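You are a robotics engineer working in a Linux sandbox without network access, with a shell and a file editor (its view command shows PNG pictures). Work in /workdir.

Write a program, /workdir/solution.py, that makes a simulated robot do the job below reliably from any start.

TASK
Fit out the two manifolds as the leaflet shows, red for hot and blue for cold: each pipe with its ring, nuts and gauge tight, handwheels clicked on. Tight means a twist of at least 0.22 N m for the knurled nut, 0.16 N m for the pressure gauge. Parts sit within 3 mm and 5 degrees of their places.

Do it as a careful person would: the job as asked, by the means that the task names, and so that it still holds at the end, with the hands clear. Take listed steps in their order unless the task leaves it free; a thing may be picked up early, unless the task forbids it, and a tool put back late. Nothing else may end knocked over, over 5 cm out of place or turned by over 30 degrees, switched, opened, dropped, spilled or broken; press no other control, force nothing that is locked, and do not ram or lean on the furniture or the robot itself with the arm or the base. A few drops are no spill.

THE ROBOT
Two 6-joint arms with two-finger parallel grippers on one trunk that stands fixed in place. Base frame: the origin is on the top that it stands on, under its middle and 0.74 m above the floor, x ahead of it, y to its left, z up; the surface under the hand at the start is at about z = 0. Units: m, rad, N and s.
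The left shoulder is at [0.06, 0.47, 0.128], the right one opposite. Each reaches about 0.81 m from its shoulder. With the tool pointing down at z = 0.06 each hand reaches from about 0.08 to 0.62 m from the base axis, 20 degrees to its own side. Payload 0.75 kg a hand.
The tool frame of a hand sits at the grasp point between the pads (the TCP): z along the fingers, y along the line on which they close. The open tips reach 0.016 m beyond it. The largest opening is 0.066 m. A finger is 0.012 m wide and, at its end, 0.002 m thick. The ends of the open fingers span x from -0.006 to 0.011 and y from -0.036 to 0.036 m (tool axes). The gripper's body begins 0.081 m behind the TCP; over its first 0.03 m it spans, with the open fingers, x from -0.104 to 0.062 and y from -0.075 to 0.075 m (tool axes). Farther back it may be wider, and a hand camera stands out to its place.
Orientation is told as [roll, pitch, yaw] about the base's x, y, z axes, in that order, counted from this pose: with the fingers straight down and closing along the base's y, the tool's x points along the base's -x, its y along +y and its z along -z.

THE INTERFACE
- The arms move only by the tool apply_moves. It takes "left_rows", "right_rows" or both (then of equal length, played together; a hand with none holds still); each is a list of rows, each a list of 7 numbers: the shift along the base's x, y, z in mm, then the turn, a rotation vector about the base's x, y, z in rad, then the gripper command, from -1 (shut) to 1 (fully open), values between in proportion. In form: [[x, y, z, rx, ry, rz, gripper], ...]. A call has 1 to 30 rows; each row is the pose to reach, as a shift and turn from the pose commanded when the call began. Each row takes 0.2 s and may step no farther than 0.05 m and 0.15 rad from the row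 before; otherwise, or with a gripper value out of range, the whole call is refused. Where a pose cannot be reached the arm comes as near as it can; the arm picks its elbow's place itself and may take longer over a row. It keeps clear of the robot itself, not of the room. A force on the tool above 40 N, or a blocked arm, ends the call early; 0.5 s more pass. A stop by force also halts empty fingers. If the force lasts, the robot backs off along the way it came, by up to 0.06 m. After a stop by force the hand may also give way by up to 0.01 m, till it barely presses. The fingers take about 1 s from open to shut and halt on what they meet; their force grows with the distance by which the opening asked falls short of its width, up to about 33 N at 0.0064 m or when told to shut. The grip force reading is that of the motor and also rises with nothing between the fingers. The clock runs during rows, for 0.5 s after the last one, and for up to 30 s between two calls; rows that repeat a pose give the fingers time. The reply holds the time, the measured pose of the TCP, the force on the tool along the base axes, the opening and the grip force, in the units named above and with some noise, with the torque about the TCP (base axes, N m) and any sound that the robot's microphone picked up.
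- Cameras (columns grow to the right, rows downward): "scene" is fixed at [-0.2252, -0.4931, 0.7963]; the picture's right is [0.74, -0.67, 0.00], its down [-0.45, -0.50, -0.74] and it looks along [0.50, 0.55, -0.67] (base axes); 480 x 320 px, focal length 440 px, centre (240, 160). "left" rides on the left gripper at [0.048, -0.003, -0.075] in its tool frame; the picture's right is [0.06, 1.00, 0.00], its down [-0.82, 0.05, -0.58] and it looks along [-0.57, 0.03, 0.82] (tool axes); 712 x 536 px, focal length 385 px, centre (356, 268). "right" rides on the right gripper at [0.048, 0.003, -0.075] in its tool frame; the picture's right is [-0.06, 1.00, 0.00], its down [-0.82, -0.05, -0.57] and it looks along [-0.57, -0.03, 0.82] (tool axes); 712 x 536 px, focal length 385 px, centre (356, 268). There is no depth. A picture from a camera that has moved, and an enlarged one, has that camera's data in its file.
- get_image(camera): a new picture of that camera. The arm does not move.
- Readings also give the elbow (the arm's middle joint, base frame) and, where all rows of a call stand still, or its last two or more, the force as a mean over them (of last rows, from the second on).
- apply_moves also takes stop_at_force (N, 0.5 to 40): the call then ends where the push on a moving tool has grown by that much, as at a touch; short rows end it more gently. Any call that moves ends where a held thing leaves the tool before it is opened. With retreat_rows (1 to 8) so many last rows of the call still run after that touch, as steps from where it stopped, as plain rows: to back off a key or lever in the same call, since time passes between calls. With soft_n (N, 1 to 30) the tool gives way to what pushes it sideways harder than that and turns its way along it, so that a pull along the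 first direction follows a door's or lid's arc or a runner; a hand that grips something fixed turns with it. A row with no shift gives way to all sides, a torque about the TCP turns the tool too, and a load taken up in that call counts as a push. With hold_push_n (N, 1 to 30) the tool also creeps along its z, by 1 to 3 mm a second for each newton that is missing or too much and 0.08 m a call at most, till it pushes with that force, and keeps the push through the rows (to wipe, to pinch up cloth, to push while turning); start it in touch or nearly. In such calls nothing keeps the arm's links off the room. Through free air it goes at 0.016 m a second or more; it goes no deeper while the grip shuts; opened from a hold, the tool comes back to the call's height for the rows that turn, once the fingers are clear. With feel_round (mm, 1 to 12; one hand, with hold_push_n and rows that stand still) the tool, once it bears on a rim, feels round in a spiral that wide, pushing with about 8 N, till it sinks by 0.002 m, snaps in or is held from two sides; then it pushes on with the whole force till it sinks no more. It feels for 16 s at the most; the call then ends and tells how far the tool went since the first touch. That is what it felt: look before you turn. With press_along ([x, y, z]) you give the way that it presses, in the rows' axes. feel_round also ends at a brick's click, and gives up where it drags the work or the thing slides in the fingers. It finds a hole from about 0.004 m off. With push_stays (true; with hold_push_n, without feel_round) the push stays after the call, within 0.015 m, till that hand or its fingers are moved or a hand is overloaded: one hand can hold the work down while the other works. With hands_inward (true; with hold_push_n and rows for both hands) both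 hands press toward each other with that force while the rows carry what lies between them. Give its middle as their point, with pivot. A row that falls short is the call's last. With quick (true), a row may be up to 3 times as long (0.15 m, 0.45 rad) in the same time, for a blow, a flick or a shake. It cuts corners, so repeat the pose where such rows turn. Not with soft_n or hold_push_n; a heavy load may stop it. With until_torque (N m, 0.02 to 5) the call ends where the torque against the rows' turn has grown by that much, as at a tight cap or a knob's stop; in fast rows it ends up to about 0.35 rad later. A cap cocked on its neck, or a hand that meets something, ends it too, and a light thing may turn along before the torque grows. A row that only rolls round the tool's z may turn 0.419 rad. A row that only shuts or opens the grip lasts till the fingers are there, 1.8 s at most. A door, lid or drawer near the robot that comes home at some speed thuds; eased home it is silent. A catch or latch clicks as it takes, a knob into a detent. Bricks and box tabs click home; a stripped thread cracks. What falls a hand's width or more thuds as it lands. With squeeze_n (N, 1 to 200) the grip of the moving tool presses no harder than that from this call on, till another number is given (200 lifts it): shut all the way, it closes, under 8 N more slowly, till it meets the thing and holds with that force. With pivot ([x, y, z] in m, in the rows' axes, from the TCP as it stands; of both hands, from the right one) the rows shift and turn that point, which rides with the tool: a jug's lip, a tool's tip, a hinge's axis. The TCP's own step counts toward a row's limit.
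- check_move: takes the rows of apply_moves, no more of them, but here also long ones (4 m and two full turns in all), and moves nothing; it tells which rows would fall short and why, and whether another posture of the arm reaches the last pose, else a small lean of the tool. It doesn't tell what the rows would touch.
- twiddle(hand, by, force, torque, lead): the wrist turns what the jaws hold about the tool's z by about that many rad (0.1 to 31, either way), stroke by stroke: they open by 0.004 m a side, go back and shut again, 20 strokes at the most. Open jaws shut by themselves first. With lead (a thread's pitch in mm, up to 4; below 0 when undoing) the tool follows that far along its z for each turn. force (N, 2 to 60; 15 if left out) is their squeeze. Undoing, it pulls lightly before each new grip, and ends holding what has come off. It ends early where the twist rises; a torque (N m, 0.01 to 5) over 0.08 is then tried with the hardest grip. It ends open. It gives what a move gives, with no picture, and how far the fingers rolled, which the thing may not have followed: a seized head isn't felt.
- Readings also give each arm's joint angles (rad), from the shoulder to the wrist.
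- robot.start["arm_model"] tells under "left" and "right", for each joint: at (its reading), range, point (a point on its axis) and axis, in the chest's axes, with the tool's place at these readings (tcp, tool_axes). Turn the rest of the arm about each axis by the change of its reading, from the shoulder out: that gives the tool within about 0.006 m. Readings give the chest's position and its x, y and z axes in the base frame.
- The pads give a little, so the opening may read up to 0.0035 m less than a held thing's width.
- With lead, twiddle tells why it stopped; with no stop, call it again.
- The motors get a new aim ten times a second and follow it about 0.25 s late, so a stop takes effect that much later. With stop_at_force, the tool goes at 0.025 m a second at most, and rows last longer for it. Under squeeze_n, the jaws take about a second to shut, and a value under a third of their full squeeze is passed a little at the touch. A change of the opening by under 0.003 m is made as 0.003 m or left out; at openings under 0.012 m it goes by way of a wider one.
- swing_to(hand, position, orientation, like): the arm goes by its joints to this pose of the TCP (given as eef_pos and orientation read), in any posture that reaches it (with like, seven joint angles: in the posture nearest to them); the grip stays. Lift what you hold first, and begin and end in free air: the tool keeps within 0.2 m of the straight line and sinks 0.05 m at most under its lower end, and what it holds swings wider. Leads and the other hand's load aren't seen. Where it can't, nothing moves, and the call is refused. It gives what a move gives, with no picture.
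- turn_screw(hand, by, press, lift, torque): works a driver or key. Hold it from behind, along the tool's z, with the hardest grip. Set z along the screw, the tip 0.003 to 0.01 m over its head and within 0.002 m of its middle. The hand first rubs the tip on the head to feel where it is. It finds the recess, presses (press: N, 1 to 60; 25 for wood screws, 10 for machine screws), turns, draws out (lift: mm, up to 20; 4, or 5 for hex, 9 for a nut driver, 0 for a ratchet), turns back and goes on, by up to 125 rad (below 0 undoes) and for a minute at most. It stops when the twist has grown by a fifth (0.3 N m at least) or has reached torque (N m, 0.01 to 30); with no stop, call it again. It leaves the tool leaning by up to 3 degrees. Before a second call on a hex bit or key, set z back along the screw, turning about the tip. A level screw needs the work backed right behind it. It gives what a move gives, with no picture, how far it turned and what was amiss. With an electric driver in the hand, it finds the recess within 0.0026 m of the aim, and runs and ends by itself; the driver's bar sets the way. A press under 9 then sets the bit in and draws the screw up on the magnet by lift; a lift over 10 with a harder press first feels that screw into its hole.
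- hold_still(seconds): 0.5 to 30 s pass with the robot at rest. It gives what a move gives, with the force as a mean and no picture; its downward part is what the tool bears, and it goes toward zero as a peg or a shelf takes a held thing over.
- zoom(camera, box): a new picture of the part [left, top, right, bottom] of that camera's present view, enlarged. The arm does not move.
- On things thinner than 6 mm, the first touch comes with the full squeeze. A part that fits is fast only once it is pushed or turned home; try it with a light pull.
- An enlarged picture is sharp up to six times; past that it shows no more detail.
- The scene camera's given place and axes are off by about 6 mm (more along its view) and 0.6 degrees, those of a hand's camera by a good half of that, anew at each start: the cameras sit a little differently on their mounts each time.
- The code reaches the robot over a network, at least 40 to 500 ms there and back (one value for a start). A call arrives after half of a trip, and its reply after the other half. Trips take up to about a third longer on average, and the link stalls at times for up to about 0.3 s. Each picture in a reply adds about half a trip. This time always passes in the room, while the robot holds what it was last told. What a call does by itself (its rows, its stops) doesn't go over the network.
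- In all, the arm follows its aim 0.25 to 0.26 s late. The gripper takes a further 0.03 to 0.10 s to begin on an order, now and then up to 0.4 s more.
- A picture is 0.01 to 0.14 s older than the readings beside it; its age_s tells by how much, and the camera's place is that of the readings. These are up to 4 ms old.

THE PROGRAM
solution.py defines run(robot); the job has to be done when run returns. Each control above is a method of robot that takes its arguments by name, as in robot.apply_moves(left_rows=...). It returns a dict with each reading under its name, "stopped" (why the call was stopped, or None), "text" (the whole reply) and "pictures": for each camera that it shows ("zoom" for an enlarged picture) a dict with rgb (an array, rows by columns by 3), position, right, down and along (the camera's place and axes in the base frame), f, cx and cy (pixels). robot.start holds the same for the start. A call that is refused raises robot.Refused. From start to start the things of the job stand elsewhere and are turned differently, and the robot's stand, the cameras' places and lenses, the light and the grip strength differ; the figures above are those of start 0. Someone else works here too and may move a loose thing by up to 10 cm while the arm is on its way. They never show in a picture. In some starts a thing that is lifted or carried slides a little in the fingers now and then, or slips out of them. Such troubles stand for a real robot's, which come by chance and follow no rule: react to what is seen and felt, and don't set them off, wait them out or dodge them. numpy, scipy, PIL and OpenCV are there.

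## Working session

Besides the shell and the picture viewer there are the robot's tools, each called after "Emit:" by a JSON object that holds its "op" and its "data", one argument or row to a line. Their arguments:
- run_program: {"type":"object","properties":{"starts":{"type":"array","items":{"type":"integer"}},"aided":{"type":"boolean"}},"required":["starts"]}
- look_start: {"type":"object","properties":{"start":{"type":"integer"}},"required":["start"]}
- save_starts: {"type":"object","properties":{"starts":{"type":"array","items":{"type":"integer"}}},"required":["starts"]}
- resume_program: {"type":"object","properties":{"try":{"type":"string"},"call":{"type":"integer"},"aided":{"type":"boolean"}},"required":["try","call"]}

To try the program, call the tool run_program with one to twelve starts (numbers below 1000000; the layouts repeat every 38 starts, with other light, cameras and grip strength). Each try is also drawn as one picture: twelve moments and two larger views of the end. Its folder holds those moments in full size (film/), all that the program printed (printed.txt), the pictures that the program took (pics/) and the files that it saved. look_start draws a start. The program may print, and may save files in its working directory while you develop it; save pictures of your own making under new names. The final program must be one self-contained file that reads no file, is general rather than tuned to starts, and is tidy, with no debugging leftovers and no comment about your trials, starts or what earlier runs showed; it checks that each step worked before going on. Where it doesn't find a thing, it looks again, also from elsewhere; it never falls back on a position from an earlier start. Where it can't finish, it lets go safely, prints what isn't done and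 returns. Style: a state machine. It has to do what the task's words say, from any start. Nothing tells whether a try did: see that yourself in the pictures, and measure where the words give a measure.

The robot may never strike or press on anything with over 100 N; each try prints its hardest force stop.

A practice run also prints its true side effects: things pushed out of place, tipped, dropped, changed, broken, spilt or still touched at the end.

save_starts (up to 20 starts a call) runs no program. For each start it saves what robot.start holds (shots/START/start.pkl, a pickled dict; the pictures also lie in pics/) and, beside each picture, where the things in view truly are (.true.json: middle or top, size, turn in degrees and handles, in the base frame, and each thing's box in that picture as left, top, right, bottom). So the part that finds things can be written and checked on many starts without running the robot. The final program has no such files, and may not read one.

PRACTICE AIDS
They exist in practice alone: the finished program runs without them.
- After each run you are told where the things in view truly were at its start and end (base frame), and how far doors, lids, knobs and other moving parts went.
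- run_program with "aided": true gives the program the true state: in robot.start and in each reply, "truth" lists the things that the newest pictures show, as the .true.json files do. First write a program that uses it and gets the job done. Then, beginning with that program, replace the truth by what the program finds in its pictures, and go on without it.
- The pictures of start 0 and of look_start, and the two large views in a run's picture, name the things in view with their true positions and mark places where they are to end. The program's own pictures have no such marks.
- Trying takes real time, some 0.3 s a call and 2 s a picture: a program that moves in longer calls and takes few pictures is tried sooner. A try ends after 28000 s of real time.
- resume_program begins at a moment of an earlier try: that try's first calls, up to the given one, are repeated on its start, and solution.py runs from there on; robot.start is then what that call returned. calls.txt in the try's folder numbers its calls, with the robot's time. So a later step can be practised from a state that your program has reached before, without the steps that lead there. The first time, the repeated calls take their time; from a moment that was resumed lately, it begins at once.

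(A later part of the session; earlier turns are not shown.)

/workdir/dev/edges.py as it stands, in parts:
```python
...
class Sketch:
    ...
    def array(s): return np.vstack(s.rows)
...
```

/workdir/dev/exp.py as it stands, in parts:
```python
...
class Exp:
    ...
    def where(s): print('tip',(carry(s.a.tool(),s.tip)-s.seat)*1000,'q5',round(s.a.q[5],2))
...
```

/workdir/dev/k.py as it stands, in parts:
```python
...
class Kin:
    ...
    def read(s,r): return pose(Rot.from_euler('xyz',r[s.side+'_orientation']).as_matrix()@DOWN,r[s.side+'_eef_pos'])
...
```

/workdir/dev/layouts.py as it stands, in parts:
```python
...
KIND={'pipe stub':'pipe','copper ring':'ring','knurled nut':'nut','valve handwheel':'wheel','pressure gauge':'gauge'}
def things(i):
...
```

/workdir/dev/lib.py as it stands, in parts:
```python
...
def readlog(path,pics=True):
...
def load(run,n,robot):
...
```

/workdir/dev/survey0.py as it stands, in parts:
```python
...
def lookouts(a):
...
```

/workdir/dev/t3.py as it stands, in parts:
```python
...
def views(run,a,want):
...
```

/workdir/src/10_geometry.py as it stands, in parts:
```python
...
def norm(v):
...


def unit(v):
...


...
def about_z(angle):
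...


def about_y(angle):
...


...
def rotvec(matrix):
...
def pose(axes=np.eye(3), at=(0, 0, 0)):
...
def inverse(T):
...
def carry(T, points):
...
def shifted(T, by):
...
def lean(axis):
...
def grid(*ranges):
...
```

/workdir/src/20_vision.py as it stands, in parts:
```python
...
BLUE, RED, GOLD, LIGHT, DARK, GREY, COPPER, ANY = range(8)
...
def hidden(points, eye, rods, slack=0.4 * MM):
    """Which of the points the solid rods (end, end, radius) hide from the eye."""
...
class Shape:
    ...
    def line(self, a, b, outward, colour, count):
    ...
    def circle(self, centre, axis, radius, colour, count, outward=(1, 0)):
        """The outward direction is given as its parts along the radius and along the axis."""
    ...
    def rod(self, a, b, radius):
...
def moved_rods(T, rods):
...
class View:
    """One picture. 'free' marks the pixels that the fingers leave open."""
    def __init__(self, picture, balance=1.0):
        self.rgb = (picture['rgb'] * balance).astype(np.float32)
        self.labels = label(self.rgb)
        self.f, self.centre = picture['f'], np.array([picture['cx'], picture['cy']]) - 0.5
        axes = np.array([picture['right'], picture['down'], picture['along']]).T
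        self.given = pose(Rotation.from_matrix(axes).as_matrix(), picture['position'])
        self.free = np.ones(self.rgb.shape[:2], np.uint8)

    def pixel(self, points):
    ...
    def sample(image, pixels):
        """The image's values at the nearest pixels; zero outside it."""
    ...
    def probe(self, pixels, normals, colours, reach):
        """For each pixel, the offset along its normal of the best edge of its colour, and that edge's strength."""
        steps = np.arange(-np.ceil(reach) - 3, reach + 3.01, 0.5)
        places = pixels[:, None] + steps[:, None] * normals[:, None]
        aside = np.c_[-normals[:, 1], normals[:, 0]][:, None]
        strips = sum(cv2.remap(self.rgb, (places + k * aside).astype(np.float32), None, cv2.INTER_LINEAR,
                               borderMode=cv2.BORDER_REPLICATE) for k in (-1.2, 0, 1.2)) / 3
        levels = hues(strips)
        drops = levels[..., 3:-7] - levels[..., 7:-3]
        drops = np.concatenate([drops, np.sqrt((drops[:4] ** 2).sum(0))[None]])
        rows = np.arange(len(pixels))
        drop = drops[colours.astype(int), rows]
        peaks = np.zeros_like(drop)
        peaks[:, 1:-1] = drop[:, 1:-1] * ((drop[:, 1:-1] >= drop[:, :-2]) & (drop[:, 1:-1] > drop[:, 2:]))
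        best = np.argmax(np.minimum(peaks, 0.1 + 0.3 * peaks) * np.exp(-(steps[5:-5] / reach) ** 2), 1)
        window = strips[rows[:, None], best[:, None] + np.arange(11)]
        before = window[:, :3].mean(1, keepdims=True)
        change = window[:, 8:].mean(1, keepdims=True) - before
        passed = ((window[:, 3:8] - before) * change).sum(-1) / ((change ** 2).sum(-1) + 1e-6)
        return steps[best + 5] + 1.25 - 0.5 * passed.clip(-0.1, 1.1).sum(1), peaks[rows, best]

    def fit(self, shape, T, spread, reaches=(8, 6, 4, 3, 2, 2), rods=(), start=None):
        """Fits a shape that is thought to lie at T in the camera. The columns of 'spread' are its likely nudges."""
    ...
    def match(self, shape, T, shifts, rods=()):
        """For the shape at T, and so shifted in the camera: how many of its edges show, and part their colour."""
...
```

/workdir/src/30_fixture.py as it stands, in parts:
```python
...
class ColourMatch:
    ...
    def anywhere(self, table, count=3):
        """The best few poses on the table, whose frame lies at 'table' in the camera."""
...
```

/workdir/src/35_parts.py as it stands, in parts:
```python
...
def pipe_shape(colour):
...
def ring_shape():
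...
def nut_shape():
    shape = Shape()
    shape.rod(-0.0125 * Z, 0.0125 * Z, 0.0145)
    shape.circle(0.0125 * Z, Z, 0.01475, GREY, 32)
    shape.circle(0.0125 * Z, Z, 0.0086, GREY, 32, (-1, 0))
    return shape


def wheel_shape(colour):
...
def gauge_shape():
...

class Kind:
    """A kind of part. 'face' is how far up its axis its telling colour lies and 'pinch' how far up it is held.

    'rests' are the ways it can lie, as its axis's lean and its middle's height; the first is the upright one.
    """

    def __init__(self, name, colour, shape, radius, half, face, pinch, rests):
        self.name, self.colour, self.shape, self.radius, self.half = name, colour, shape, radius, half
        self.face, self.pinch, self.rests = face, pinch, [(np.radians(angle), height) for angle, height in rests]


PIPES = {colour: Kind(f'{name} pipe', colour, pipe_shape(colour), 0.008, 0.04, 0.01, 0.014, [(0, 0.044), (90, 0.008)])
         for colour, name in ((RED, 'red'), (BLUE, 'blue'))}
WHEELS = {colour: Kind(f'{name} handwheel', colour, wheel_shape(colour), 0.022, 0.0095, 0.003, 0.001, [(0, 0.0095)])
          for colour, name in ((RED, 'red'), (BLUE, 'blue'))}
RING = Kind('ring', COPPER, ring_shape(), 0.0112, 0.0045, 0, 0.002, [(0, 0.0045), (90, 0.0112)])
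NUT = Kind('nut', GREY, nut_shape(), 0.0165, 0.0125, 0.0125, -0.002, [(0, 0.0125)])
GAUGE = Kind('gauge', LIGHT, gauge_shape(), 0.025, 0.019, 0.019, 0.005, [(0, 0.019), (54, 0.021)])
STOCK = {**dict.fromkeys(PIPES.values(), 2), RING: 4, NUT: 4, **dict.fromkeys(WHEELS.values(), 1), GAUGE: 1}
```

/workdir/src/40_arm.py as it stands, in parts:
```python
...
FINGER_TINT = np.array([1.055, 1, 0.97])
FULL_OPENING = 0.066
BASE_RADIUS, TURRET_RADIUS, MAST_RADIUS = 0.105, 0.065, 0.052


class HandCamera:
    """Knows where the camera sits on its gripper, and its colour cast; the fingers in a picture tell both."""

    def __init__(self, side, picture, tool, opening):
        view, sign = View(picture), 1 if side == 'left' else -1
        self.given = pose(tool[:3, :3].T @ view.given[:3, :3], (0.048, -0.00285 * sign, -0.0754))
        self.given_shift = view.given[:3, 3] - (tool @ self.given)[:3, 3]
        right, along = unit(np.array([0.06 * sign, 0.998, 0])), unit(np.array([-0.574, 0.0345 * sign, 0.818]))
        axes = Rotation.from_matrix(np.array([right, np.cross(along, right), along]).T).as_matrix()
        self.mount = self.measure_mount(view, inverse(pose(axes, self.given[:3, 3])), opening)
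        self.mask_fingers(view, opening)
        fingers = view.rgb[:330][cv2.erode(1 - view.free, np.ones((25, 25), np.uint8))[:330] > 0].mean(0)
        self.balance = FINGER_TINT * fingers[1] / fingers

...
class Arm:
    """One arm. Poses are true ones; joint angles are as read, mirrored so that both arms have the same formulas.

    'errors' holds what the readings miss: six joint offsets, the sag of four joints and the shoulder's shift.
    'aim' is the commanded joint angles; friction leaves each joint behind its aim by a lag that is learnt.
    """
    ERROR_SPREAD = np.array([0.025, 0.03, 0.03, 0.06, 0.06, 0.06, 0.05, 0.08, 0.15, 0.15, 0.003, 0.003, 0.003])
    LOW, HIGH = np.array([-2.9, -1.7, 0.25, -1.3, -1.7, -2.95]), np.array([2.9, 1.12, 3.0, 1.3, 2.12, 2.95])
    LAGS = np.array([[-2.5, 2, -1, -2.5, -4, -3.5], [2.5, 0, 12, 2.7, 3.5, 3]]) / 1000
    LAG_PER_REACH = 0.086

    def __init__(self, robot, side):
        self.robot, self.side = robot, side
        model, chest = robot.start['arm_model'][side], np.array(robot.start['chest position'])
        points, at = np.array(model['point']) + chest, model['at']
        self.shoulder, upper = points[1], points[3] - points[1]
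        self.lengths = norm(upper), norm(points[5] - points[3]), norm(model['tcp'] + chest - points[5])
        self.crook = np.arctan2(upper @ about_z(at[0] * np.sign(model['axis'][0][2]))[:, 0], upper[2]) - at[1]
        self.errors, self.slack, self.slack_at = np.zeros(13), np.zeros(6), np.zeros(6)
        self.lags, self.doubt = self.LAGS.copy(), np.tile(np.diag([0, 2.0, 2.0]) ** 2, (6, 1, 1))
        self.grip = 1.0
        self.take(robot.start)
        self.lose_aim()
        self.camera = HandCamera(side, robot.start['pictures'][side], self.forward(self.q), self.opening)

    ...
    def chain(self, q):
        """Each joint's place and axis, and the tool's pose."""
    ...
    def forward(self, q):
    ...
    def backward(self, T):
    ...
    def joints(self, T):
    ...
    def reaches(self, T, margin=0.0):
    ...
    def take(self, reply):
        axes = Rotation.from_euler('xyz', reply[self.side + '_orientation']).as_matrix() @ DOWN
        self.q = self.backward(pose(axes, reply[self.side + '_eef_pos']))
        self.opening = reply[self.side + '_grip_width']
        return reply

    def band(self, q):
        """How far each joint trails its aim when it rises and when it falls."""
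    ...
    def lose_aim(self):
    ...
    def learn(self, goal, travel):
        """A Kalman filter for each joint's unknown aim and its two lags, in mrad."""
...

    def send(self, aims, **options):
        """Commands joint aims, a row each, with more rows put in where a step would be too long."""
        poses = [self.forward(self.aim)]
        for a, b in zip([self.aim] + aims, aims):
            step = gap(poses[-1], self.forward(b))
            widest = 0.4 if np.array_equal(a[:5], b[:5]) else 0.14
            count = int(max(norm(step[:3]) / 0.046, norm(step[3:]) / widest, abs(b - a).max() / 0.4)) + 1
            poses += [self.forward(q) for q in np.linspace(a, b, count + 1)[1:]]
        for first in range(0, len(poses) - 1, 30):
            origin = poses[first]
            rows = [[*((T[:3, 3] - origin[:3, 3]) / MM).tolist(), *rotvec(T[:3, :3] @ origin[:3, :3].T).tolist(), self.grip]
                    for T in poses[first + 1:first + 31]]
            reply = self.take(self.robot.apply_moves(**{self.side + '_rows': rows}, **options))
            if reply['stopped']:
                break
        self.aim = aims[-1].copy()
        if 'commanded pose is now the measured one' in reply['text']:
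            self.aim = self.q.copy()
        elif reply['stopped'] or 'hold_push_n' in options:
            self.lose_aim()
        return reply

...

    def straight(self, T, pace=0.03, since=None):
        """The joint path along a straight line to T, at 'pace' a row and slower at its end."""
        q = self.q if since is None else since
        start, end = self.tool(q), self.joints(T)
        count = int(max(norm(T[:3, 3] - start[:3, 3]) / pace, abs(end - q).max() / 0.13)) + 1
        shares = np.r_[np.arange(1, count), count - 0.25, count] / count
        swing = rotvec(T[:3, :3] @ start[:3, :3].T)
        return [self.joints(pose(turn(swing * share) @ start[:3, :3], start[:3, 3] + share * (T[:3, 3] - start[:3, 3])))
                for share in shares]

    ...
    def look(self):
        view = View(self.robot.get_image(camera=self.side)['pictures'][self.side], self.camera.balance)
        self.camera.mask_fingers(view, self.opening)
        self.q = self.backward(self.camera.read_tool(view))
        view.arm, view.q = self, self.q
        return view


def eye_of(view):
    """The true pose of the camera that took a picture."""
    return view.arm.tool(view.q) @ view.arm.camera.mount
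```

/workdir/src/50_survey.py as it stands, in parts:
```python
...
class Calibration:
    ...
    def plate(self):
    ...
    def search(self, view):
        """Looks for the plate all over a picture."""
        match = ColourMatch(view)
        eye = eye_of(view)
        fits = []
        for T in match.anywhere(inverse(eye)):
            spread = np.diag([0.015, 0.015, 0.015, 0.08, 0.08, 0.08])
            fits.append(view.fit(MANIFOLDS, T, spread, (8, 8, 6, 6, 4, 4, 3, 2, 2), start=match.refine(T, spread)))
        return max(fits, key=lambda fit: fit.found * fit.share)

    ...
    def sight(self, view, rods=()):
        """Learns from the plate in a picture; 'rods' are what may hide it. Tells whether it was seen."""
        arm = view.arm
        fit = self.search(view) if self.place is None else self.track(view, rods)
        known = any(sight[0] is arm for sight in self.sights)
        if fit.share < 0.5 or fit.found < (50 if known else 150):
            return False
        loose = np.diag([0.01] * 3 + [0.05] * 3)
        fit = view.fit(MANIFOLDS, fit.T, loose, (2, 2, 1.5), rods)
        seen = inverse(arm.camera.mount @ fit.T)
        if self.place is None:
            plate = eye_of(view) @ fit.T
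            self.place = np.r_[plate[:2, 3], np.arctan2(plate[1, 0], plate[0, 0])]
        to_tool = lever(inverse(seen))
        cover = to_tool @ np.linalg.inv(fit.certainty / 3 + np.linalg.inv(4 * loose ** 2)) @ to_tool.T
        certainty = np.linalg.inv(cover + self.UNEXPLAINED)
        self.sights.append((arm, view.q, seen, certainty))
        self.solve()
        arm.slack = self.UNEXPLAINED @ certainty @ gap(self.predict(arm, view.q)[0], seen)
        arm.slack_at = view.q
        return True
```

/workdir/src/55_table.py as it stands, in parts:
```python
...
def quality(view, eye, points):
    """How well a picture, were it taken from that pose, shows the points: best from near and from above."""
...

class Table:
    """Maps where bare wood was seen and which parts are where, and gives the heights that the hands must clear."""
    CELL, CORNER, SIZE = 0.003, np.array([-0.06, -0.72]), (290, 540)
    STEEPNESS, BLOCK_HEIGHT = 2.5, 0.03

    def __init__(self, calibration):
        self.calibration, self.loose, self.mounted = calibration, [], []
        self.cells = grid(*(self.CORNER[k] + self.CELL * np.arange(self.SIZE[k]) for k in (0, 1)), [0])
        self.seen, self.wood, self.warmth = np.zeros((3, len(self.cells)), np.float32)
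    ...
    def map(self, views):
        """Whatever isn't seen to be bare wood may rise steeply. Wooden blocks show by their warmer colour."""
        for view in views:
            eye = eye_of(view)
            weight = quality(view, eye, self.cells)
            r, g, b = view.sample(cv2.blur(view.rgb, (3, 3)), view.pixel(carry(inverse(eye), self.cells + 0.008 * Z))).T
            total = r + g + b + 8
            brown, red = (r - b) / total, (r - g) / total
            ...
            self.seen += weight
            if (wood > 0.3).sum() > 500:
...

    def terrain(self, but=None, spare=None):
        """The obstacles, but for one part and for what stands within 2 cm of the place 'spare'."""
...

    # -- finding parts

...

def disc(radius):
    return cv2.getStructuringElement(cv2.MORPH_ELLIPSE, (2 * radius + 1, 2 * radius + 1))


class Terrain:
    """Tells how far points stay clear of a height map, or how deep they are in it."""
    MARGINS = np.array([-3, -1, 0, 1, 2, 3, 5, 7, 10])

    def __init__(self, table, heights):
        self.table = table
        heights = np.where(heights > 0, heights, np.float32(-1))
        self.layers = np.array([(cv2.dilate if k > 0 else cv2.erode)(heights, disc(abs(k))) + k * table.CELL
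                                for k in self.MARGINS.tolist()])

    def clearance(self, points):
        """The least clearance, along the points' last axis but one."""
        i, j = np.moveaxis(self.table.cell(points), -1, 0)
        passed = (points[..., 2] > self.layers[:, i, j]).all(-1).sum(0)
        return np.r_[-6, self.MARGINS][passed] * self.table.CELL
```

```bash
cd /workdir/runs && cut -c1-200 017_start0/printed.txt | head -50; echo; cut -c1-170 020_start0/printed.txt | head -50; echo; cut -c1-170 019_start0/printed.txt | tail -16
```

```text
   |  [[7.9, -8.5, -0.1], [0.12, 0.26, 0.04], 0.0315, 9.8] t 205.6
   | stopped in row 18 (left hand): the torque grew by the amount asked; the commanded pose is now the measured one [[1.6, -1.1, 1.0], [-0.25, -0.15, -0.03], 0.0283, 8.8] t 210.7
tip [ 9.26  2.35 -0.17] q5 2.1
   lag [0. 0. 0. 0. 0. 0.]
([0.361, 0.12, 0.082], [0.07, 0.095], 'yaw', 40.0, 'tilt', 0)
[ 1.2  -0.28  1.26  0.11 -0.15  0.2 ]
   |  [[-12.5, 12.7, 0.8], [-0.44, -0.37, 0.01], 0.0314, 33.2] t 229.2
([0.361, 0.12, 0.082], [0.07, 0.095], 'yaw', 40.0, 'tilt', 0)
[saved 140 regripped]
0.2 15 -1.276 0.0314 None [] [ 0.99 -0.12  0.83] 40.0
0.3 17 -1.259 0.0314 None [] [ 0.96 -0.26  1.01] 40.0
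0.32 22 -1.243 0.0314 None [] [ 0.78 -0.43  0.89] 40.0
0.36 27 -1.229 0.0312 None [] [ 0.89 -0.08  0.87] 39.0
0.44 28 -1.209 0.0312 None [] [ 0.89 -0.36  0.84] 39.0
0.43 29 -1.191 0.0312 None [] [ 0.75 -0.53  0.79] 38.0
0.51 33 -1.175 0.0314 None [] [ 0.71 -0.46  0.88] 38.0
0.55 35 -1.157 0.0314 None [] [ 0.78 -0.43  0.88] 37.0
0.52 40 -1.141 0.0314 None [] [ 0.8  -0.67  0.85] 36.0
0.6 41 -1.122 0.0314 None [] [ 0.59 -0.85  0.89] 36.0
0.57 44 -1.106 0.0314 None [] [ 0.54 -0.93  0.77] 35.0
0.56 38 -1.08 0.0314 None [] [ 0.45 -1.03  0.82] 35.0
0.56 40 -1.062 0.0314 None [] [ 0.37 -0.89  0.77] 34.0
0.57 43 -1.044 0.0315 None [] [ 0.26 -1.21  0.74] 34.0
0.5 31 -1.013 0.0315 None [] [ 0.1  -1.15  0.78] 33.0
0.49 39 -1.0 0.0317 None [] [ 0.13 -1.4   0.64] 33.0
0.47 36 -0.977 0.0317 None [] [ 0.23 -1.26  0.9 ] 33.0
0.52 34 -0.956 0.0317 None [] [ 0.05 -1.76  0.78] 32.0
0.47 32 -0.934 0.0319 None [] [ 0.32 -1.8   0.75] 32.0
0.46 26 -0.907 0.0319 None [] [ 0.14 -1.84  0.92] 32.0
0.45 31 -0.893 0.0319 None [] [ 0.42 -1.72  0.69] 32.0
0.43 29 -0.87 0.0319 None [] [ 0.34 -1.73  0.79] 31.0
0.43 25 -0.847 0.0319 None [] [ 0.53 -2.12  0.74] 31.0
0.37 24 -0.825 0.0321 None [] [ 0.65 -1.98  0.83] 31.0
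([0.361, 0.12, 0.082], [0.07, 0.095], 'yaw', 31.0, 'tilt', 0) ([0.361, 0.12, 0.1], [0.06, 0.14], 'yaw', -90.0, 'tilt', 0)
[saved 191 done]

   |  [[4.0, -9.4, -0.5], [0.18, 0.15, -0.01], 0.0659, 0.2] t 148.8
tip [ 0.7  -3.49  1.52] q5 -2.79
   lag [  0.48  46.84 -13.06   2.66  18.23  14.13]
off [-1.28  0.05 27.26]
   |  [[4.3, -8.7, 8.2], [0.34, 0.13, -0.04], 0.0488, 10.0] t 151.9
   |  [[6.2, -17.1, 10.6], [0.46, -0.03, 0.05], 0.049, 10.0] t 158.5
tip [  1.7   -2.47 -12.41] q5 2.79
   lag [ -2.1   26.05 -18.45   7.2    7.95 -12.07]
   T ([0.269, -0.025, 0.091], [0.072, 0.11], 'yaw', 128.0, 'tilt', 0)
[saved 101 ]
   |  [[1.9, -4.8, -4.6], [-0.31, -0.06, -0.02], 0.0659, 0.1] t 164.9
tip [ 1.94 -6.12 -3.59] q5 -2.79
   lag [-0.09 41.98 11.34  4.09 -6.52  5.41]
off [ 0.3  -0.24 30.41]
   |  [[3.8, -8.8, -0.7], [0.06, 0.17, 0.01], 0.049, 10.0] t 168.1
   |  [[5.9, -15.7, 0.6], [0.28, 0.03, 0.05], 0.0488, 9.9] t 174.3
tip [ 2.79 -3.85 -3.07] q5 2.79
   lag [ -0.14  44.14   3.16   4.48  -6.95 -14.74]
   T ([0.269, -0.025, 0.089], [0.07, 0.108], 'yaw', 166.0, 'tilt', 0)
[saved 108 ]
   |  [[-4.4, 9.7, -1.8], [-0.13, 0.04, 0.02], 0.0657, 0.1] t 180.6
tip [ -1.45  -2.94 -16.96] q5 -2.79
   lag [ 0.63 13.8   8.57 -0.   -3.   12.76]
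off [ 0.7  -0.85 29.25]
   |  [[1.0, -2.5, -3.3], [-0.15, 0.03, 0.01], 0.0488, 9.1] t 184.1
   |  [[4.9, -11.2, 0.1], [0.2, 0.21, 0.04], 0.0488, 9.7] t 190.2
tip [ 3.69 -4.67  0.11] q5 2.79
   lag [-0.75 40.81  7.12  2.93 -0.86 -7.54]
   T ([0.269, -0.025, 0.088], [0.069, 0.107], 'yaw', -153.0, 'tilt', 0)
[saved 115 ]
   |  [[2.3, -5.4, 3.4], [0.0, 0.07, -0.01], 0.0657, 0.0] t 196.5
tip [ -0.08  -3.35 -17.45] q5 -2.79
   lag [-0.26 16.23  0.78  1.54  0.75 13.03]
off [ 0.68  0.19 27.12]
   |  [[-2.5, 5.0, -7.7], [-0.45, -0.11, 0.03], 0.0488, 9.8] t 199.6
   | stopped in row 6 (left hand): the torque grew by the amount asked; the commanded pose is now the measured one [[-8.2, 21.5, -4.7], [-0.43, -0.14, -0.16], 0.0486, 9.6
tip [-4.99 -0.01 -4.43] q5 -1.0
   lag [0. 0. 0. 0. 0. 0.]
   T ([0.269, -0.025, 0.087], [0.068, 0.106], 'yaw', 108.0, 'tilt', 0)
[saved 122 ]

   |  [[-0.2, -1.2, 8.3], [0.13, -0.27, -0.02], 0.0485, 32.9] t 142.9
tip [-0.37  0.4  -3.46] q5 0.1
([0.269, -0.025, 0.092], [0.073, 0.111], 'yaw', 88.0, 'tilt', 0)
[saved 93 ]
   |  [[10.5, -23.2, 1.3], [0.45, -0.05, -0.01], 0.0485, 32.6] t 144.5
tip [-0.15  0.44 -3.27] q5 0.1
([0.269, -0.025, 0.092], [0.073, 0.111], 'yaw', 88.0, 'tilt', 0)
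[saved 95 ]
   |  [[11.4, -23.3, 7.5], [0.6, 0.19, 0.0], 0.0485, 32.7] t 146.1
tip [-0.18  0.09 -3.31] q5 0.1
([0.269, -0.025, 0.092], [0.073, 0.111], 'yaw', 88.0, 'tilt', 0)
[saved 97 ]
   |  [[3.1, -7.0, 21.8], [0.7, 0.17, -0.01], 0.0485, 32.6] t 147.9
tip [-0.33 -0.18 -3.52] q5 0.1
([0.269, -0.025, 0.092], [0.073, 0.111], 'yaw', 88.0, 'tilt', 0)
[saved 99 ]
```

```bash
cd /workdir/dev && python3 - <<'E'
from lib import *
for n,name,kw,r in readlog('017',False):
    if name=='apply_moves': print(r['text']);print({k:v for k,v in r.items() if k not in('text',)}.keys());break
for n,name,kw,r in readlog('017',False):
    if name=='apply_moves' and r['stopped']: print(r['text'][-900:]);print(r['stopped']);break
E
```

```text
time: 204.0
left_eef_pos: [0.3589, 0.121, 0.0937]
left_orientation: [0.053, 0.021, 1.944]
left_wrist_force: [11.7, -13.6, -0.3]
left_mean force: [8.74, -10.24, -2.67]
left_wrist_torque: [0.15, 0.22, 0.03]
left_grip_width: 0.0412
left_gripper_force: 0.1
left_joint angles: [0.838, 0.401, 0.0, 1.466, 0.059, 1.272, 2.763]
left_elbow: [0.175, 0.342, 0.3809]
right_eef_pos: [0.3001, -0.4694, 0.3259]
right_orientation: [0.004, 0.007, -0.004]
right_wrist_force: [-0.2, -0.2, 0.2]
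right_mean force: [0.17, -0.01, -0.07]
right_wrist_torque: [-0.01, 0.02, -0.01]
right_grip_width: 0.0659
right_gripper_force: 0.0
right_joint angles: [-0.002, -0.337, 0.0, 1.587, 0.003, 1.901, 0.003]
right_elbow: [0.0169, -0.4701, 0.4308]
left joints allow a turn about the tool's z of: [5.76, -0.175]
chest position: [0.0, -0.0, 0.1281]
chest axes: [[1.0, 0.0, 0.0], [0.0, 1.0, 0.0], [0.0, 0.0, 1.0]]
dict_keys(['stopped', 'time', 'left_eef_pos', 'left_orientation', 'left_wrist_force', 'left_mean force', 'left_wrist_torque', 'left_grip_width', 'left_gripper_force', 'left_joint angles', 'left_elbow', 'right_eef_pos', 'right_orientation', 'right_wrist_force', 'right_mean force', 'right_wrist_torque', 'right_grip_width', 'right_gripper_force', 'right_joint angles', 'right_elbow', "left joints allow a turn about the tool's z of", 'chest position', 'chest axes', 'truth', 'pictures'])
left_eef_pos: [0.3693, 0.1231, 0.0967]
left_orientation: [0.044, -0.024, -2.907]
left_wrist_force: [1.6, -1.1, 1.0]
left_wrist_torque: [-0.25, -0.15, -0.03]
left_grip_width: 0.0283
left_gripper_force: 8.8
left_joint angles: [0.824, 0.4, 0.0, 1.457, 0.044, 1.258, -2.096]
left_elbow: [0.177, 0.344, 0.3812]
right_eef_pos: [0.3001, -0.4694, 0.3259]
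right_orientation: [0.004, 0.007, -0.004]
right_wrist_force: [0.2, -0.1, 0.5]
right_wrist_torque: [-0.01, -0.01, -0.02]
right_grip_width: 0.0659
right_gripper_force: 0.0
right_joint angles: [-0.002, -0.337, 0.0, 1.587, 0.003, 1.901, 0.003]
right_elbow: [0.0169, -0.4701, 0.4308]
left joints allow a turn about the tool's z of: [0.873, -5.061]
chest position: [0.0, -0.0, 0.1281]
chest axes: [[1.0, 0.0, 0.0], [0.0, 1.0, 0.0], [0.0, 0.0, 1.0]]
stopped in row 18 (left hand): the torque grew by the amount asked; the commanded pose is now the measured one
stopped in row 18 (left hand): the torque grew by the amount asked; the commanded pose is now the measured one
```

```bash
cd /workdir/dev && python3 - <<'E'
from layouts import *
import pickle
seen={}
for i in range(38):
    T=things(i)
    for t in T:
        if t['name'] in KIND: continue
        top=t.get('foot_top_z',[0,0])[1]
        seen.setdefault(t['name'],[]).append((i,t['centre'],top,t.get('size')))
for k,v in seen.items():
    c=np.array([x[1] for x in v]);print(k,len(v),'x',c[:,0].min(),c[:,0].max(),'y',c[:,1].min(),c[:,1].max(),'top',max(x[2] for x in v),v[0][3])
P=[]
for i in range(38):
    s=pickle.load(open(f'/workdir/shots/{i}/start.pkl','rb'));P.append(s['left_eef_pos']+s['right_eef_pos'])
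P=np.array(P);print(P.min(0),P.max(0))
E
```

```text
subpanel cover 30 x 0.403 0.403 y -0.46 -0.31 top 0.031 [0.265, 0.21, 0.031]
neutral bar 6 x 0.225 0.225 y -0.465 -0.415 top 0.024 [0.014, 0.1, 0.024]
cable entry 15 x 0.225 0.225 y -0.41 -0.26 top 0.034 [0.038, 0.013, 0.034]
breaker schedule card 4 x 0.622 0.622 y -0.355 -0.355 top 0.118 [0.2, 0.105, 0.118]
leaflet 3 x 0.626 0.654 y 0.08 0.185 top 0.265 [0.42, 0.193, 0.265]
[ 0.2576  0.2466  0.2518  0.2883 -0.4705  0.2498] [ 0.4167  0.4799  0.3682  0.3009 -0.0134  0.3265]
```

```bash
cd /workdir && cp -r src src_old2 && python3 - <<'E'
import re
def sub(path,old,new,count=1):
    s=open(path).read();assert old in s,(path,old);open(path,'w').write(s.replace(old,new,count))
# vision: keep pictures as bytes
sub('src/20_vision.py',"""        self.rgb = (picture['rgb'] * balance).astype(np.float32)
        self.labels""","""        self.raw, self.balance = np.asarray(picture['rgb'], np.uint8), np.float32(balance)
        self.labels""")
sub('src/20_vision.py',"""        self.free = np.ones(self.rgb.shape[:2], np.uint8)
""","""        self.free = np.ones(self.raw.shape[:2], np.uint8)

    @property
    def rgb(self):
        return self.raw * self.balance
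""")
sub('src/20_vision.py',"""        strips = sum(cv2.remap(self.rgb, (places + k * aside).astype(np.float32), None, cv2.INTER_LINEAR,
                               borderMode=cv2.BORDER_REPLICATE) for k in (-1.2, 0, 1.2)) / 3
""","""        lanes = np.vstack([places + k * aside for k in (-1.2, 0, 1.2)]).astype(np.float32)
        strips = cv2.remap(self.rgb, lanes, None, cv2.INTER_LINEAR, borderMode=cv2.BORDER_REPLICATE)
        strips = strips.reshape(3, len(pixels), -1, 3).mean(0)
""")
# parts
sub('src/35_parts.py',"""    shape.circle(0.0125 * Z, Z, 0.01475, GREY, 32)
    shape.circle(0.0125 * Z, Z, 0.0086, GREY, 32, (-1, 0))
""","""    for colour in (GREY, ANY):
        shape.circle(0.0125 * Z, Z, 0.01475, colour, 28)
        shape.circle(0.0125 * Z, Z, 0.0086, colour, 28, (-1, 0))
""")
s=open('src/35_parts.py').read()
s=s[:s.index('class Kind:')]+'''class Kind:
    """A kind of part. 'face' is how far up its axis its telling colour lies and 'pinch' how far up it is held.

    'width' is the opening that the gripper reads when it holds one. 'rests' are the ways it can lie, as its axis's
    lean and its middle's height; the first is the upright one. A 'two_way' part is the same either end up.
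    """

    def __init__(self, name, colour, shape, radius, half, face, pinch, width, rests, two_way=False):
        self.name, self.colour, self.shape, self.radius, self.half = name, colour, shape, radius, half
        self.face, self.pinch, self.width, self.two_way = face, pinch, width, two_way
        self.rests = [(np.radians(angle), height) for angle, height in rests]
        self.opening = min(width + 0.016, FULL_OPENING)


FULL_OPENING = 0.066
NAMES = {RED: 'red', BLUE: 'blue'}
PIPES = {colour: Kind(f'{name} pipe', colour, pipe_shape(colour), 0.008, 0.04, 0.01, 0.014, 0.0144,
                      [(0, 0.044), (90, 0.008)], two_way=True) for colour, name in NAMES.items()}
WHEELS = {colour: Kind(f'{name} handwheel', colour, wheel_shape(colour), 0.022, 0.0095, 0.003, 0.001, 0.041,
                       [(0, 0.0095)]) for colour, name in NAMES.items()}
RING = Kind('ring', COPPER, ring_shape(), 0.0112, 0.0045, 0, 0.002, 0.021, [(0, 0.0045), (90, 0.0112)], two_way=True)
NUT = Kind('nut', GREY, nut_shape(), 0.0165, 0.0125, 0.0125, -0.002, 0.0315, [(0, 0.0125)])
GAUGE = Kind('gauge', LIGHT, gauge_shape(), 0.025, 0.019, 0.019, 0.005, 0.0485, [(0, 0.019), (54, 0.021)])


class Seat:
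    """Where on the plate a part goes.

    The heights are those of the part's foot: where it meets the seat, where it may catch on its way down,
    where it lands and where it is home. 'twist' is the torque to read when a threaded part is tight.
    """

    def __init__(self, kind, manifold, y, meets, catches, lands, home, twist=0.0):
        self.kind, self.manifold, self.place = kind, manifold, (TUBE_X[manifold], y)
        self.meets, self.catches, self.lands, self.home, self.twist = meets, catches, lands, home, twist
        self.name = f'{kind.name} on the {"hot" if manifold == RED else "cold"} manifold'


PORTS = list(itertools.product((RED, BLUE), PORT_Y[::-1]))
SEATS = ([Seat(PIPES[colour], colour, y, 0.08, 0.08, 0.06, 0.06) for colour, y in PORTS]
         + [Seat(RING, colour, y, 0.14, 0.14, 0.08, 0.08) for colour, y in PORTS]
         + [Seat(NUT, colour, y, 0.14, 0.124, 0.075, 0.0697, twist=0.42) for colour, y in PORTS]
         + [Seat(WHEELS[colour], colour, STEM_Y, 0.094, 0.094, 0.081, 0.08) for colour in (RED, BLUE)]
         + [Seat(GAUGE, BLUE, NIPPLE_Y, 0.079, 0.079, 0.073, 0.068, twist=0.32)])


'''
open('src/35_parts.py','w').write(s)
# arm
sub('src/40_arm.py',"FULL_OPENING = 0.066\n","")
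sub('src/40_arm.py',"class HandCamera:",'''class Halt(Exception):
    """A move did not get to its end."""


class HandCamera:''')
sub('src/40_arm.py',"-1.3, -1.7, -2.95]","-1.3, 0.2, -2.95]")
sub('src/40_arm.py',"        self.robot, self.side = robot, side\n","        self.robot, self.side, self.sign = robot, side, 1 if side == 'left' else -1\n")
sub('src/40_arm.py',"self.camera = HandCamera(side, robot","self.camera = HandCamera(self.sign, robot")
sub('src/40_arm.py',"""    def __init__(self, side, picture, tool, opening):
        view, sign = View(picture), 1 if side == 'left' else -1
""","""    def __init__(self, sign, picture, tool, opening):
        view = View(picture)
""")
sub('src/40_arm.py',"""        self.opening = reply[self.side + '_grip_width']
""","""        self.opening, self.push = reply[self.side + '_grip_width'], reply[self.side + '_wrist_force'][2]
        self.twist = -axes[:, 2] @ reply[self.side + '_wrist_torque']
""")
s=open('src/40_arm.py').read()
a=s.index('    def send(self');b=s.index('    def straight(self')
s=s[:a]+'''    def steps(self, a, b):
        """The poses from one set of joint angles to the next, each within a row's limits of the one before."""
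        widest, count = 0.4 if np.array_equal(a[:5], b[:5]) else 0.145, 1
        while True:
            poses = [self.forward(q) for q in np.linspace(a, b, count + 1)]
            gaps = np.array([gap(A, B) for A, B in zip(poses, poses[1:])])
            worst = max(norm(gaps[:, :3]).max() / 0.047, norm(gaps[:, 3:]).max() / widest, abs(b - a).max() / count / 0.4)
            if worst <= 1:
                return poses[1:]
            count = int(count * worst) + 1

    def send(self, aims, **options):
        """Commands joint aims. Raises Halt at any stop but one on the torque that was asked for."""
        poses = [self.forward(self.aim)] + [T for a, b in zip([self.aim] + aims, aims) for T in self.steps(a, b)]
        for first in range(0, len(poses) - 1, 30):
            origin = poses[first]
            rows = [[*((T[:3, 3] - origin[:3, 3]) / MM).tolist(), *rotvec(T[:3, :3] @ origin[:3, :3].T).tolist(), self.grip]
                    for T in poses[first + 1:first + 31]]
            reply = self.take(self.robot.apply_moves(**{self.side + '_rows': rows}, **options))
            if reply['stopped']:
                break
        self.aim = aims[-1].copy()
        if 'commanded pose is now the measured one' in reply['text']:
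            self.aim = self.q.copy()
        elif reply['stopped']:
            self.lose_aim()
        if reply['stopped'] and 'torque grew' not in reply['stopped']:
            raise Halt(reply['stopped'])
        return reply

    def follow(self, path, rest=False, touch=False):
        """Moves through joint angles, aiming beyond them by the lags. With 'rest' it then takes the strain off.

        Unless the tool may 'touch' something, where it ends tells more about the lags.
        """
        q, aim, travel, aims = self.q, self.aim, np.zeros(6), []
        for goal in path:
            rising, falling = self.band(goal)
            step = np.where(abs(goal - q) > 0.0008, goal - q, 0)
            aim = np.where(step > 0, goal - rising, np.where(step < 0, goal - falling, aim))
            q, travel = q + step, np.where(step * travel < 0, step, travel + step)
            aims.append(aim)
        if rest:
            aims += [aim, aim, aim + (q - self.band(q).mean(0) - aim) * (0, 0.6, 0.5, 0, 0, 0)]
        reply = self.send(aims)
        if not touch:
            if norm((self.forward(q) - self.forward(self.q))[:3, 3]) > 0.03:
                self.lose_aim()
                raise Halt('the arm fell short')
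            self.learn(q, travel)
        return reply

    def relax(self):
        """Aims at where the arm is, so that it neither presses nor creeps."""
        self.send([self.q - self.band(self.q).mean(0)])

    def roll(self, angle, **options):
        return self.send([np.r_[self.aim[:5], angle]], **options)

'''+s[b:]
s=s.replace('''        view.arm, view.q = self, self.q
        return view


def eye_of(view):
    """The true pose of the camera that took a picture."""
    return view.arm.tool(view.q) @ view.arm.camera.mount
''','''        view.arm, view.q = self, self.q
        return locate(view)


def locate(view):
    """Gives a picture its 'eye', the true pose of the camera that took it, as far as that is known by now."""
    view.eye = view.arm.tool(view.q) @ view.arm.camera.mount
    return view
''')
open('src/40_arm.py','w').write(s)
sub('src/50_survey.py',"""        eye = eye_of(view)
        fits = []
        for T in match.anywhere(inverse(eye)):""","""        fits = []
        for T in match.anywhere(inverse(view.eye)):""")
sub('src/50_survey.py',"plate = eye_of(view) @ fit.T","plate = view.eye @ fit.T")
sub('src/50_survey.py',"""        arm.slack_at = view.q
""","""        arm.slack_at = view.q
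        locate(view)
""")
s=open('src/55_table.py').read()
a=s.index('class Table:');b=s.index('    # -- finding parts')
s=s[:a]+'''def disc(radius):
    return cv2.getStructuringElement(cv2.MORPH_ELLIPSE, (2 * radius + 1, 2 * radius + 1))


class Table:
    """Maps where bare wood was seen and which parts are where, and gives the heights that the hands must clear."""
    CELL, CORNER, SIZE = 0.003, np.array([-0.06, -0.72]), (290, 540)
    STEEPNESS, BLOCK_HEIGHT, TALLEST, ELBOW_ROOM = 2.5, 0.03, 0.22, 0.165

    def __init__(self, calibration):
        self.calibration, self.loose, self.mounted = calibration, [], []
        self.cells = grid(*(self.CORNER[k] + self.CELL * np.arange(self.SIZE[k]) for k in (0, 1)), [0])
        self.seen, self.wood, self.warmth = np.zeros((3, len(self.cells)), np.float32)
        self.trodden = np.zeros(self.SIZE, np.uint8)
        self.ground = self.walls(self.trodden)

    def cell(self, points):
        return np.round((points[..., :2] - self.CORNER) / self.CELL).astype(int).clip(0, np.subtract(self.SIZE, 1))

    def on_plate(self, points, margin=0.0):
        return np.all(abs(carry(inverse(self.calibration.plate), points)[..., :2]) < np.add(PLATE_HALF, margin), -1)

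    def rods(self, but=None):
        parts = [part.rod() for part in self.loose + self.mounted if part is not but]
        return moved_rods(self.calibration.plate, MANIFOLDS.rods) + parts

    def walls(self, bare):
        """A wall may stand to either side, beyond the shoulders and the last bare wood."""
        y = self.cells[:, 1].reshape(self.SIZE)
        known = [arm.shoulder[1] + arm.sign * self.ELBOW_ROOM for arm in self.calibration.arms]
        known += y[0, bare.sum(0) > 15].tolist()
        return ((y < min(known)) | (y > max(known))).astype(np.float32)

    def survey(self, view):
        """Notes where a picture shows wood. Wooden blocks show by their warmer colour."""
        weight = quality(view, view.eye, self.cells)
        pixels = view.pixel(carry(inverse(view.eye), self.cells + 0.008 * Z))
        r, g, b = view.sample(cv2.blur(view.rgb, (3, 3)), pixels).T
        total = r + g + b + 8
        brown, red = (r - b) / total, (r - g) / total
        wood = weight * ((brown > 0.05) & (brown < 0.27) & (red > 0.015) & (red < 0.62 * brown) & (total > 50))
        self.seen += weight
        if (wood > 0.3).sum() > 500:
            self.wood += wood
            self.warmth += wood * (brown + red - np.median((brown + red)[wood > 0.3]))

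    def map(self):
        """Whatever is neither bare wood nor a known thing may rise steeply."""
        for part in self.loose:
            ends = [self.cell(end)[::-1].tolist() for end in part.rod()[:2]]
            cv2.line(self.trodden, *ends, 1, 2 * int(part.kind.radius / self.CELL) + 7)
        known = self.on_plate(self.cells, 0.008) | (self.cells[:, 0] < 0.02)
        for arm in self.calibration.arms:
            known |= norm((self.cells - arm.shoulder)[:, :2]) < BASE_RADIUS + 0.03
        wood = (self.wood > np.maximum(0.25 * self.seen, 0.08)).reshape(self.SIZE)
        bare = cv2.medianBlur(self.trodden | wood | known.reshape(self.SIZE), 5)
        bare = cv2.morphologyEx(bare, cv2.MORPH_OPEN, disc(2))
        _, regions, stats, _ = cv2.connectedComponentsWithStats(bare)
        bare &= stats[regions, cv2.CC_STAT_AREA] > 2000
        warm = (~known & (self.warmth > 0.055 * self.wood + 1e-3)).reshape(self.SIZE).astype(np.uint8)
        blocks = self.BLOCK_HEIGHT * cv2.morphologyEx(warm, cv2.MORPH_OPEN, disc(4))
        cones = np.minimum(self.STEEPNESS * self.CELL * cv2.distanceTransform(1 - bare, cv2.DIST_L2, 5), self.TALLEST)
        self.ground = np.maximum.reduce([cones, blocks.astype(np.float32), self.walls(bare & wood)])

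    def heights(self, but=None, spare=None):
        """The obstacles, but for one part and for what stands upright within 2 cm of the place 'spare'."""
        heights = self.ground.copy()
        if but is None or not self.on_plate(but.at):
            heights = np.maximum(heights, PLATE_TOP * self.on_plate(self.cells).reshape(self.SIZE), dtype=np.float32)
        robot = [(arm.shoulder * (1, 1, 0), arm.shoulder * (1, 1, 0) + top * Z, radius) for arm in self.calibration.arms
                 for top, radius in ((0.027, BASE_RADIUS), (0.17, TURRET_RADIUS))] + [(0 * Z, Z, MAST_RADIUS)]
        for a, b, radius in self.rods(but) + robot:
            if spare is None or max(norm((a - spare)[:2]), norm((b - spare)[:2])) > 0.02:
                stamp = np.zeros(self.SIZE, np.float32)
                top = max(a[2], b[2]) + radius * norm(unit(b - a)[:2])
                cv2.line(stamp, self.cell(a)[::-1].tolist(), self.cell(b)[::-1].tolist(), top, round(2 * radius / self.CELL))
                heights = np.maximum(heights, stamp)
        return heights

'''+s[b:s.index('def disc(radius)',b)]
open('src/55_table.py','w').write(s)
E
cat > src/60_plan.py <<'E'
# ---------------------------------------------------------------- planning

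PINCH, TIPS = np.array([3.5, 0, 11]) * MM, 0.016
BODY = np.r_[grid(np.linspace(-0.104, 0.062, 15), np.linspace(-0.075, 0.075, 13), [-0.079]),
             grid(np.linspace(-0.104, 0.062, 5), np.linspace(-0.075, 0.075, 5), [-0.111]),
             grid([0.04, 0.068], [-0.022, 0, 0.022], [-0.066, -0.09])]
LINK = 0.035 * np.r_[np.eye(3), -np.eye(3)]
SPINS = np.arange(0, 2 * np.pi, np.pi / 12)
STEEPEST, HOVER, HIGHEST = 1.05, 0.045, 0.32


def finger_points(opening):
    one = np.vstack([grid(np.linspace(max(-1.5 - 0.37 * t, -25), min(9 + 0.2 * t, 22), 3),
                          (0.1 * t, min(2 + 0.42 * t, 9 + 0.25 * t)), [-t]) for t in (0, 5, 10, 16, 24, 33, 43, 54, 66, 80)])
    one = one * MM + (0, opening / 2, TIPS)
    return np.r_[one, one * (1, -1, 1)]


def part_points(kind, hold):
    rim = np.array([about_z(spin)[:, 0] for spin in SPINS[::3]]) * kind.radius
    return carry(hold, np.r_[rim + kind.half * Z, rim - kind.half * Z])


def hold_at(kind, angle):
    """The pose in the tool of a part that is held with its axis at that angle to the fingers."""
    return pose(about_y(angle) @ DOWN, PINCH) @ pose(at=-kind.pinch * Z)


def tilt(tool):
    return lean(-tool[:3, 2])


def hover_over(tool):
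    return shifted(tool, HOVER * unit(Z - tool[:3, 2]))


def ladder(arm, T, top):
    """Joint angles that lift the tool from T to that height, drawing it in or out where the arm needs that."""
    rungs = []
    while T[2, 3] < top - 0.002:
        T = shifted(T, min(0.012 + 0.006 * len(rungs), 0.028, top - T[2, 3]) * Z)
        outward = unit((T[:3, 3] - arm.shoulder) * (1, 1, 0))
        choices = (shifted(T, k * MM * outward) for k in (0, -5, 5, -10, 10, -20, 20, -35, 35))
        T = next((choice for choice in choices if arm.reaches(choice)), None)
        if T is None:
            break
        rungs.append((T[2, 3], arm.joints(T)))
    return rungs


class Terrain:
    """A height map, and the poses and routes that keep a hand clear of it."""
    MARGINS = np.array([-3, -1, 0, 1, 2, 3, 5, 7, 10])

    def __init__(self, table, but=None, spare=None):
        self.table, self.heights = table, table.heights(but, spare)
        heights = np.where(self.heights > 0, self.heights, np.float32(-1))
        self.layers = np.array([(cv2.dilate if k > 0 else cv2.erode)(heights, disc(abs(k))) + k * table.CELL
                                for k in self.MARGINS.tolist()])

    def clearance(self, points):
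        i, j = self.table.cell(points).T
        return np.r_[-6, self.MARGINS][(points[:, 2] > self.layers[:, i, j]).all(1).sum()] * self.table.CELL

    def crowding(self, arm, tool, fingers, passing=False):
        """Near 0 with room to spare, 4 at a touch, more in a collision. Fingers need more room in passing."""
        q = arm.backward(tool)
        places = arm.chain(q)[0]
        corner = arm.shoulder + 0.3 * (about_z(q[0]) @ about_y(q[1]))[:, 2]
        links = np.r_[np.linspace(places[2], places[3], 7), [carry(tool, -0.15 * Z), corner]]
        body = np.r_[carry(tool, BODY), (links[:, None] + LINK).reshape(-1, 3)]
        fingers = carry(tool, fingers)
        wide = min(self.clearance(body), body[:, 2].min())
        if passing:
            return 4 * np.exp(-min(wide, self.clearance(fingers), fingers[:, 2].min()) / 0.007)
        return 4 * np.exp(-wide / 0.007) + 4 * np.exp(-self.clearance(fingers) / 0.003)

    def route(self, arm, goal, fingers):
        """The joint path to a pose: straight up, across at the lowest height with room, straight down."""
        start = arm.tool()
        ups, downs = ([(T[2, 3], q)] + ladder(arm, T, HIGHEST) for T, q in ((start, arm.q), (goal, arm.joints(goal))))
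        best = np.inf, None
        for height in np.arange(min(start[2, 3], goal[2, 3]), HIGHEST + 0.05, 0.025):
            up, down = ([q for _, q in rungs[:1 + sum(z < height - 0.004 for z, _ in rungs)]] for rungs in (ups, downs))
            swing = np.linspace(up[-1], down[-1], int(abs((down[-1] - up[-1]) * (1, 1, 1, 0.5, 0.5, 0.2)).max() / 0.04) + 2)
            cost = sum(self.crowding(arm, arm.forward(q + arm.errors[:6]), fingers, True) - 0.054 for q in swing)
            if cost + 3 * height < best[0]:
                best = cost + 3 * height, up[1:] + up[-1:] + down[-1:] + down[::-1]
            if cost < 0.1:
                break
        return best[1]

    def rate(self, arm, tool, opening, rise):
        """The cost of working at a pose, with room to rise from it by so much."""
        if tilt(tool) > STEEPEST or not (arm.reaches(tool, 0.06) and arm.reaches(shifted(tool, rise), 0.02)):
            return np.inf
        roll = arm.backward(tool)[5]
        return (self.crowding(arm, tool, finger_points(opening)) + 0.8 * tilt(tool) ** 2 + 0.03 * roll ** 2
                + 3 * max(abs(roll) - 2.5, 0))

    def grasps(self, arm, part):
        """For each angle in the hand, the cheapest way to take a part: cost, tool pose and the part's pose in it."""
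        kind, found = part.kind, []
        floor = PLATE_TOP * self.table.on_plate(part.at)
        for angle in np.arange(-3, 3.01, 0.2):
            best = np.inf, None, None
            for flip, spin in itertools.product((np.eye(3), DOWN)[:1 + kind.two_way], SPINS):
                T = part.T @ pose(flip @ about_z(spin))
                tool = T @ inverse(hold_at(kind, angle))
                if tilt(tool) < STEEPEST and abs(tool[2, 1]) < 0.2:
                    lift = max(floor + MM - carry(tool, finger_points(kind.opening))[:, 2].min(), 0)
                    tool = shifted(tool, lift * Z)
                    cost = self.rate(arm, tool, kind.opening, hover_over(tool)[:3, 3] - tool[:3, 3]) + (lift / 0.004) ** 2
                    if cost < best[0]:
                        best = cost, tool, inverse(tool) @ T
            if best[0] < np.inf:
                found.append(best)
        return found

    def placing(self, arm, kind, hold, T, rise):
        """The cheapest way to bring a held part to the pose T, turned any way about its axis: cost and tool pose."""
        tools = [T @ pose(about_z(spin)) @ inverse(hold) for spin in SPINS]
        return min(((self.rate(arm, tool, kind.width + 0.01, rise * Z), tool) for tool in tools), key=lambda item: item[0])

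    def clearings(self, mounter):
        """Free places on the table where the mounting arm can take a part from straight above, the best first."""
        room = cv2.distanceTransform((self.heights == 0).astype(np.uint8), cv2.DIST_L2, 5).ravel() * self.table.CELL
        cells = self.table.cells
        reach = norm((cells - mounter.shoulder)[:, :2])
        worth = np.minimum(room, 0.06) - 0.05 * norm(cells - self.table.calibration.plate[:3, 3])
        worth[(reach < 0.25) | (reach > 0.53) | (cells[:, 0] < 0.1) | (room < 0.035)] = -1
        places = []
        while len(places) < 12 and worth.max() > -1:
            places.append(cells[worth.argmax()])
            worth[norm(cells - places[-1]) < 0.05] = -1
        return places

    def setting_down(self, arm, kind, hold, places):
        """The cheapest way to stand a held part in one of the clearings: cost and tool pose."""
        best = np.inf, None
        for rank, place in enumerate(places):
            cost, tool = self.placing(arm, kind, hold, pose(at=place + kind.half * Z), HOVER)
            if cost + 0.1 * rank < best[0]:
                best = cost + 0.1 * rank, tool
            if best[0] < 0.1 * rank + 0.8 * tilt(hold @ pose(DOWN) @ pose(DOWN)) ** 2 + 0.5:
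                break
        return best


class Scout:
    """Picks the poses from which a hand's camera shows most of what has not been seen well yet."""

    def __init__(self, table, samples):
        self.table, self.cells = table, grid(np.arange(0, 0.72, 0.025), np.arange(-0.5, 0.8, 0.025), [0])
        self.lookouts = {view.arm: self.find_lookouts(view.arm) for view in samples}
        self.shown = {view.arm: np.array([quality(view, T @ view.arm.camera.mount, self.cells)
                                          for T in self.lookouts[view.arm]], np.float32) for view in samples}
        self.need, self.views = np.zeros(len(self.cells)), []

    @staticmethod
    def find_lookouts(arm):
        found = []
        for heading, reach, pitch, roll in grid(np.radians(np.arange(-75, 16, 15)) * arm.sign, [0.24, 0.32, 0.4, 0.47],
                                                [-0.3, 0, 0.3], [-2.6, -1.5, 0, 1.5, 2.6]):
            T = pose(about_z(heading) @ about_y(-pitch) @ about_z(roll) @ DOWN,
                     arm.shoulder * (1, 1, 0) + about_z(heading) @ (reach, 0, 0.28))
            if arm.reaches(T, 0.1):
                found.append(T)
        return found

    def focus(self, centre, radius):
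        """Forgets the pictures so far, and wants to see the table around a place."""
        self.need, self.views = 1 / (1 + (norm((self.cells - centre)[:, :2]) / radius) ** 4), []

    def best(self, arm, terrain, need=None):
        """The gain and the pose of the arm's best lookout that is clear of the terrain."""
        gains = self.shown[arm] @ (self.need if need is None else need)
        for k, T in enumerate(self.lookouts[arm]):
            gains[k] *= 1 - 0.03 * abs(arm.backward(T) - arm.q).sum()
            gains[k] *= all(view.arm is not arm or norm(gap(view.eye, T @ arm.camera.mount) * (8, 8, 8, 1, 1, 1)) > 0.4
                            for view in self.views)
        for k in np.argsort(-gains):
            if terrain.crowding(arm, self.lookouts[arm][k], finger_points(FULL_OPENING), True) < 0.3:
                return gains[k], self.lookouts[arm][k]
        raise Halt('no lookout is clear')

    def note(self, view):
        self.views.append(view)
        shown = ~hidden(self.cells + 0.015 * Z, view.eye[:3, 3], self.table.rods())
        self.need *= 1 - 0.6 * shown * np.minimum(quality(view, view.eye, self.cells), 1)


E
sed -i 's/0.8 \* tilt(hold @ pose(DOWN) @ pose(DOWN)) \*\* 2/0.8 * tilt(hold) ** 2/' src/60_plan.py; cat src/55_table.py | tail -52 | head -8
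```

```text
                heights = np.maximum(heights, stamp)
        return heights

    # -- finding parts

    def rate(self, views, kind, T, reach):
        """Tries shifts of a part along the table, and gives the one that most of its edges bear out."""
        rods = [rod for rod in self.rods() if norm(rod[0] + rod[1] - 2 * T[:3, 3]) > 0.04]
```

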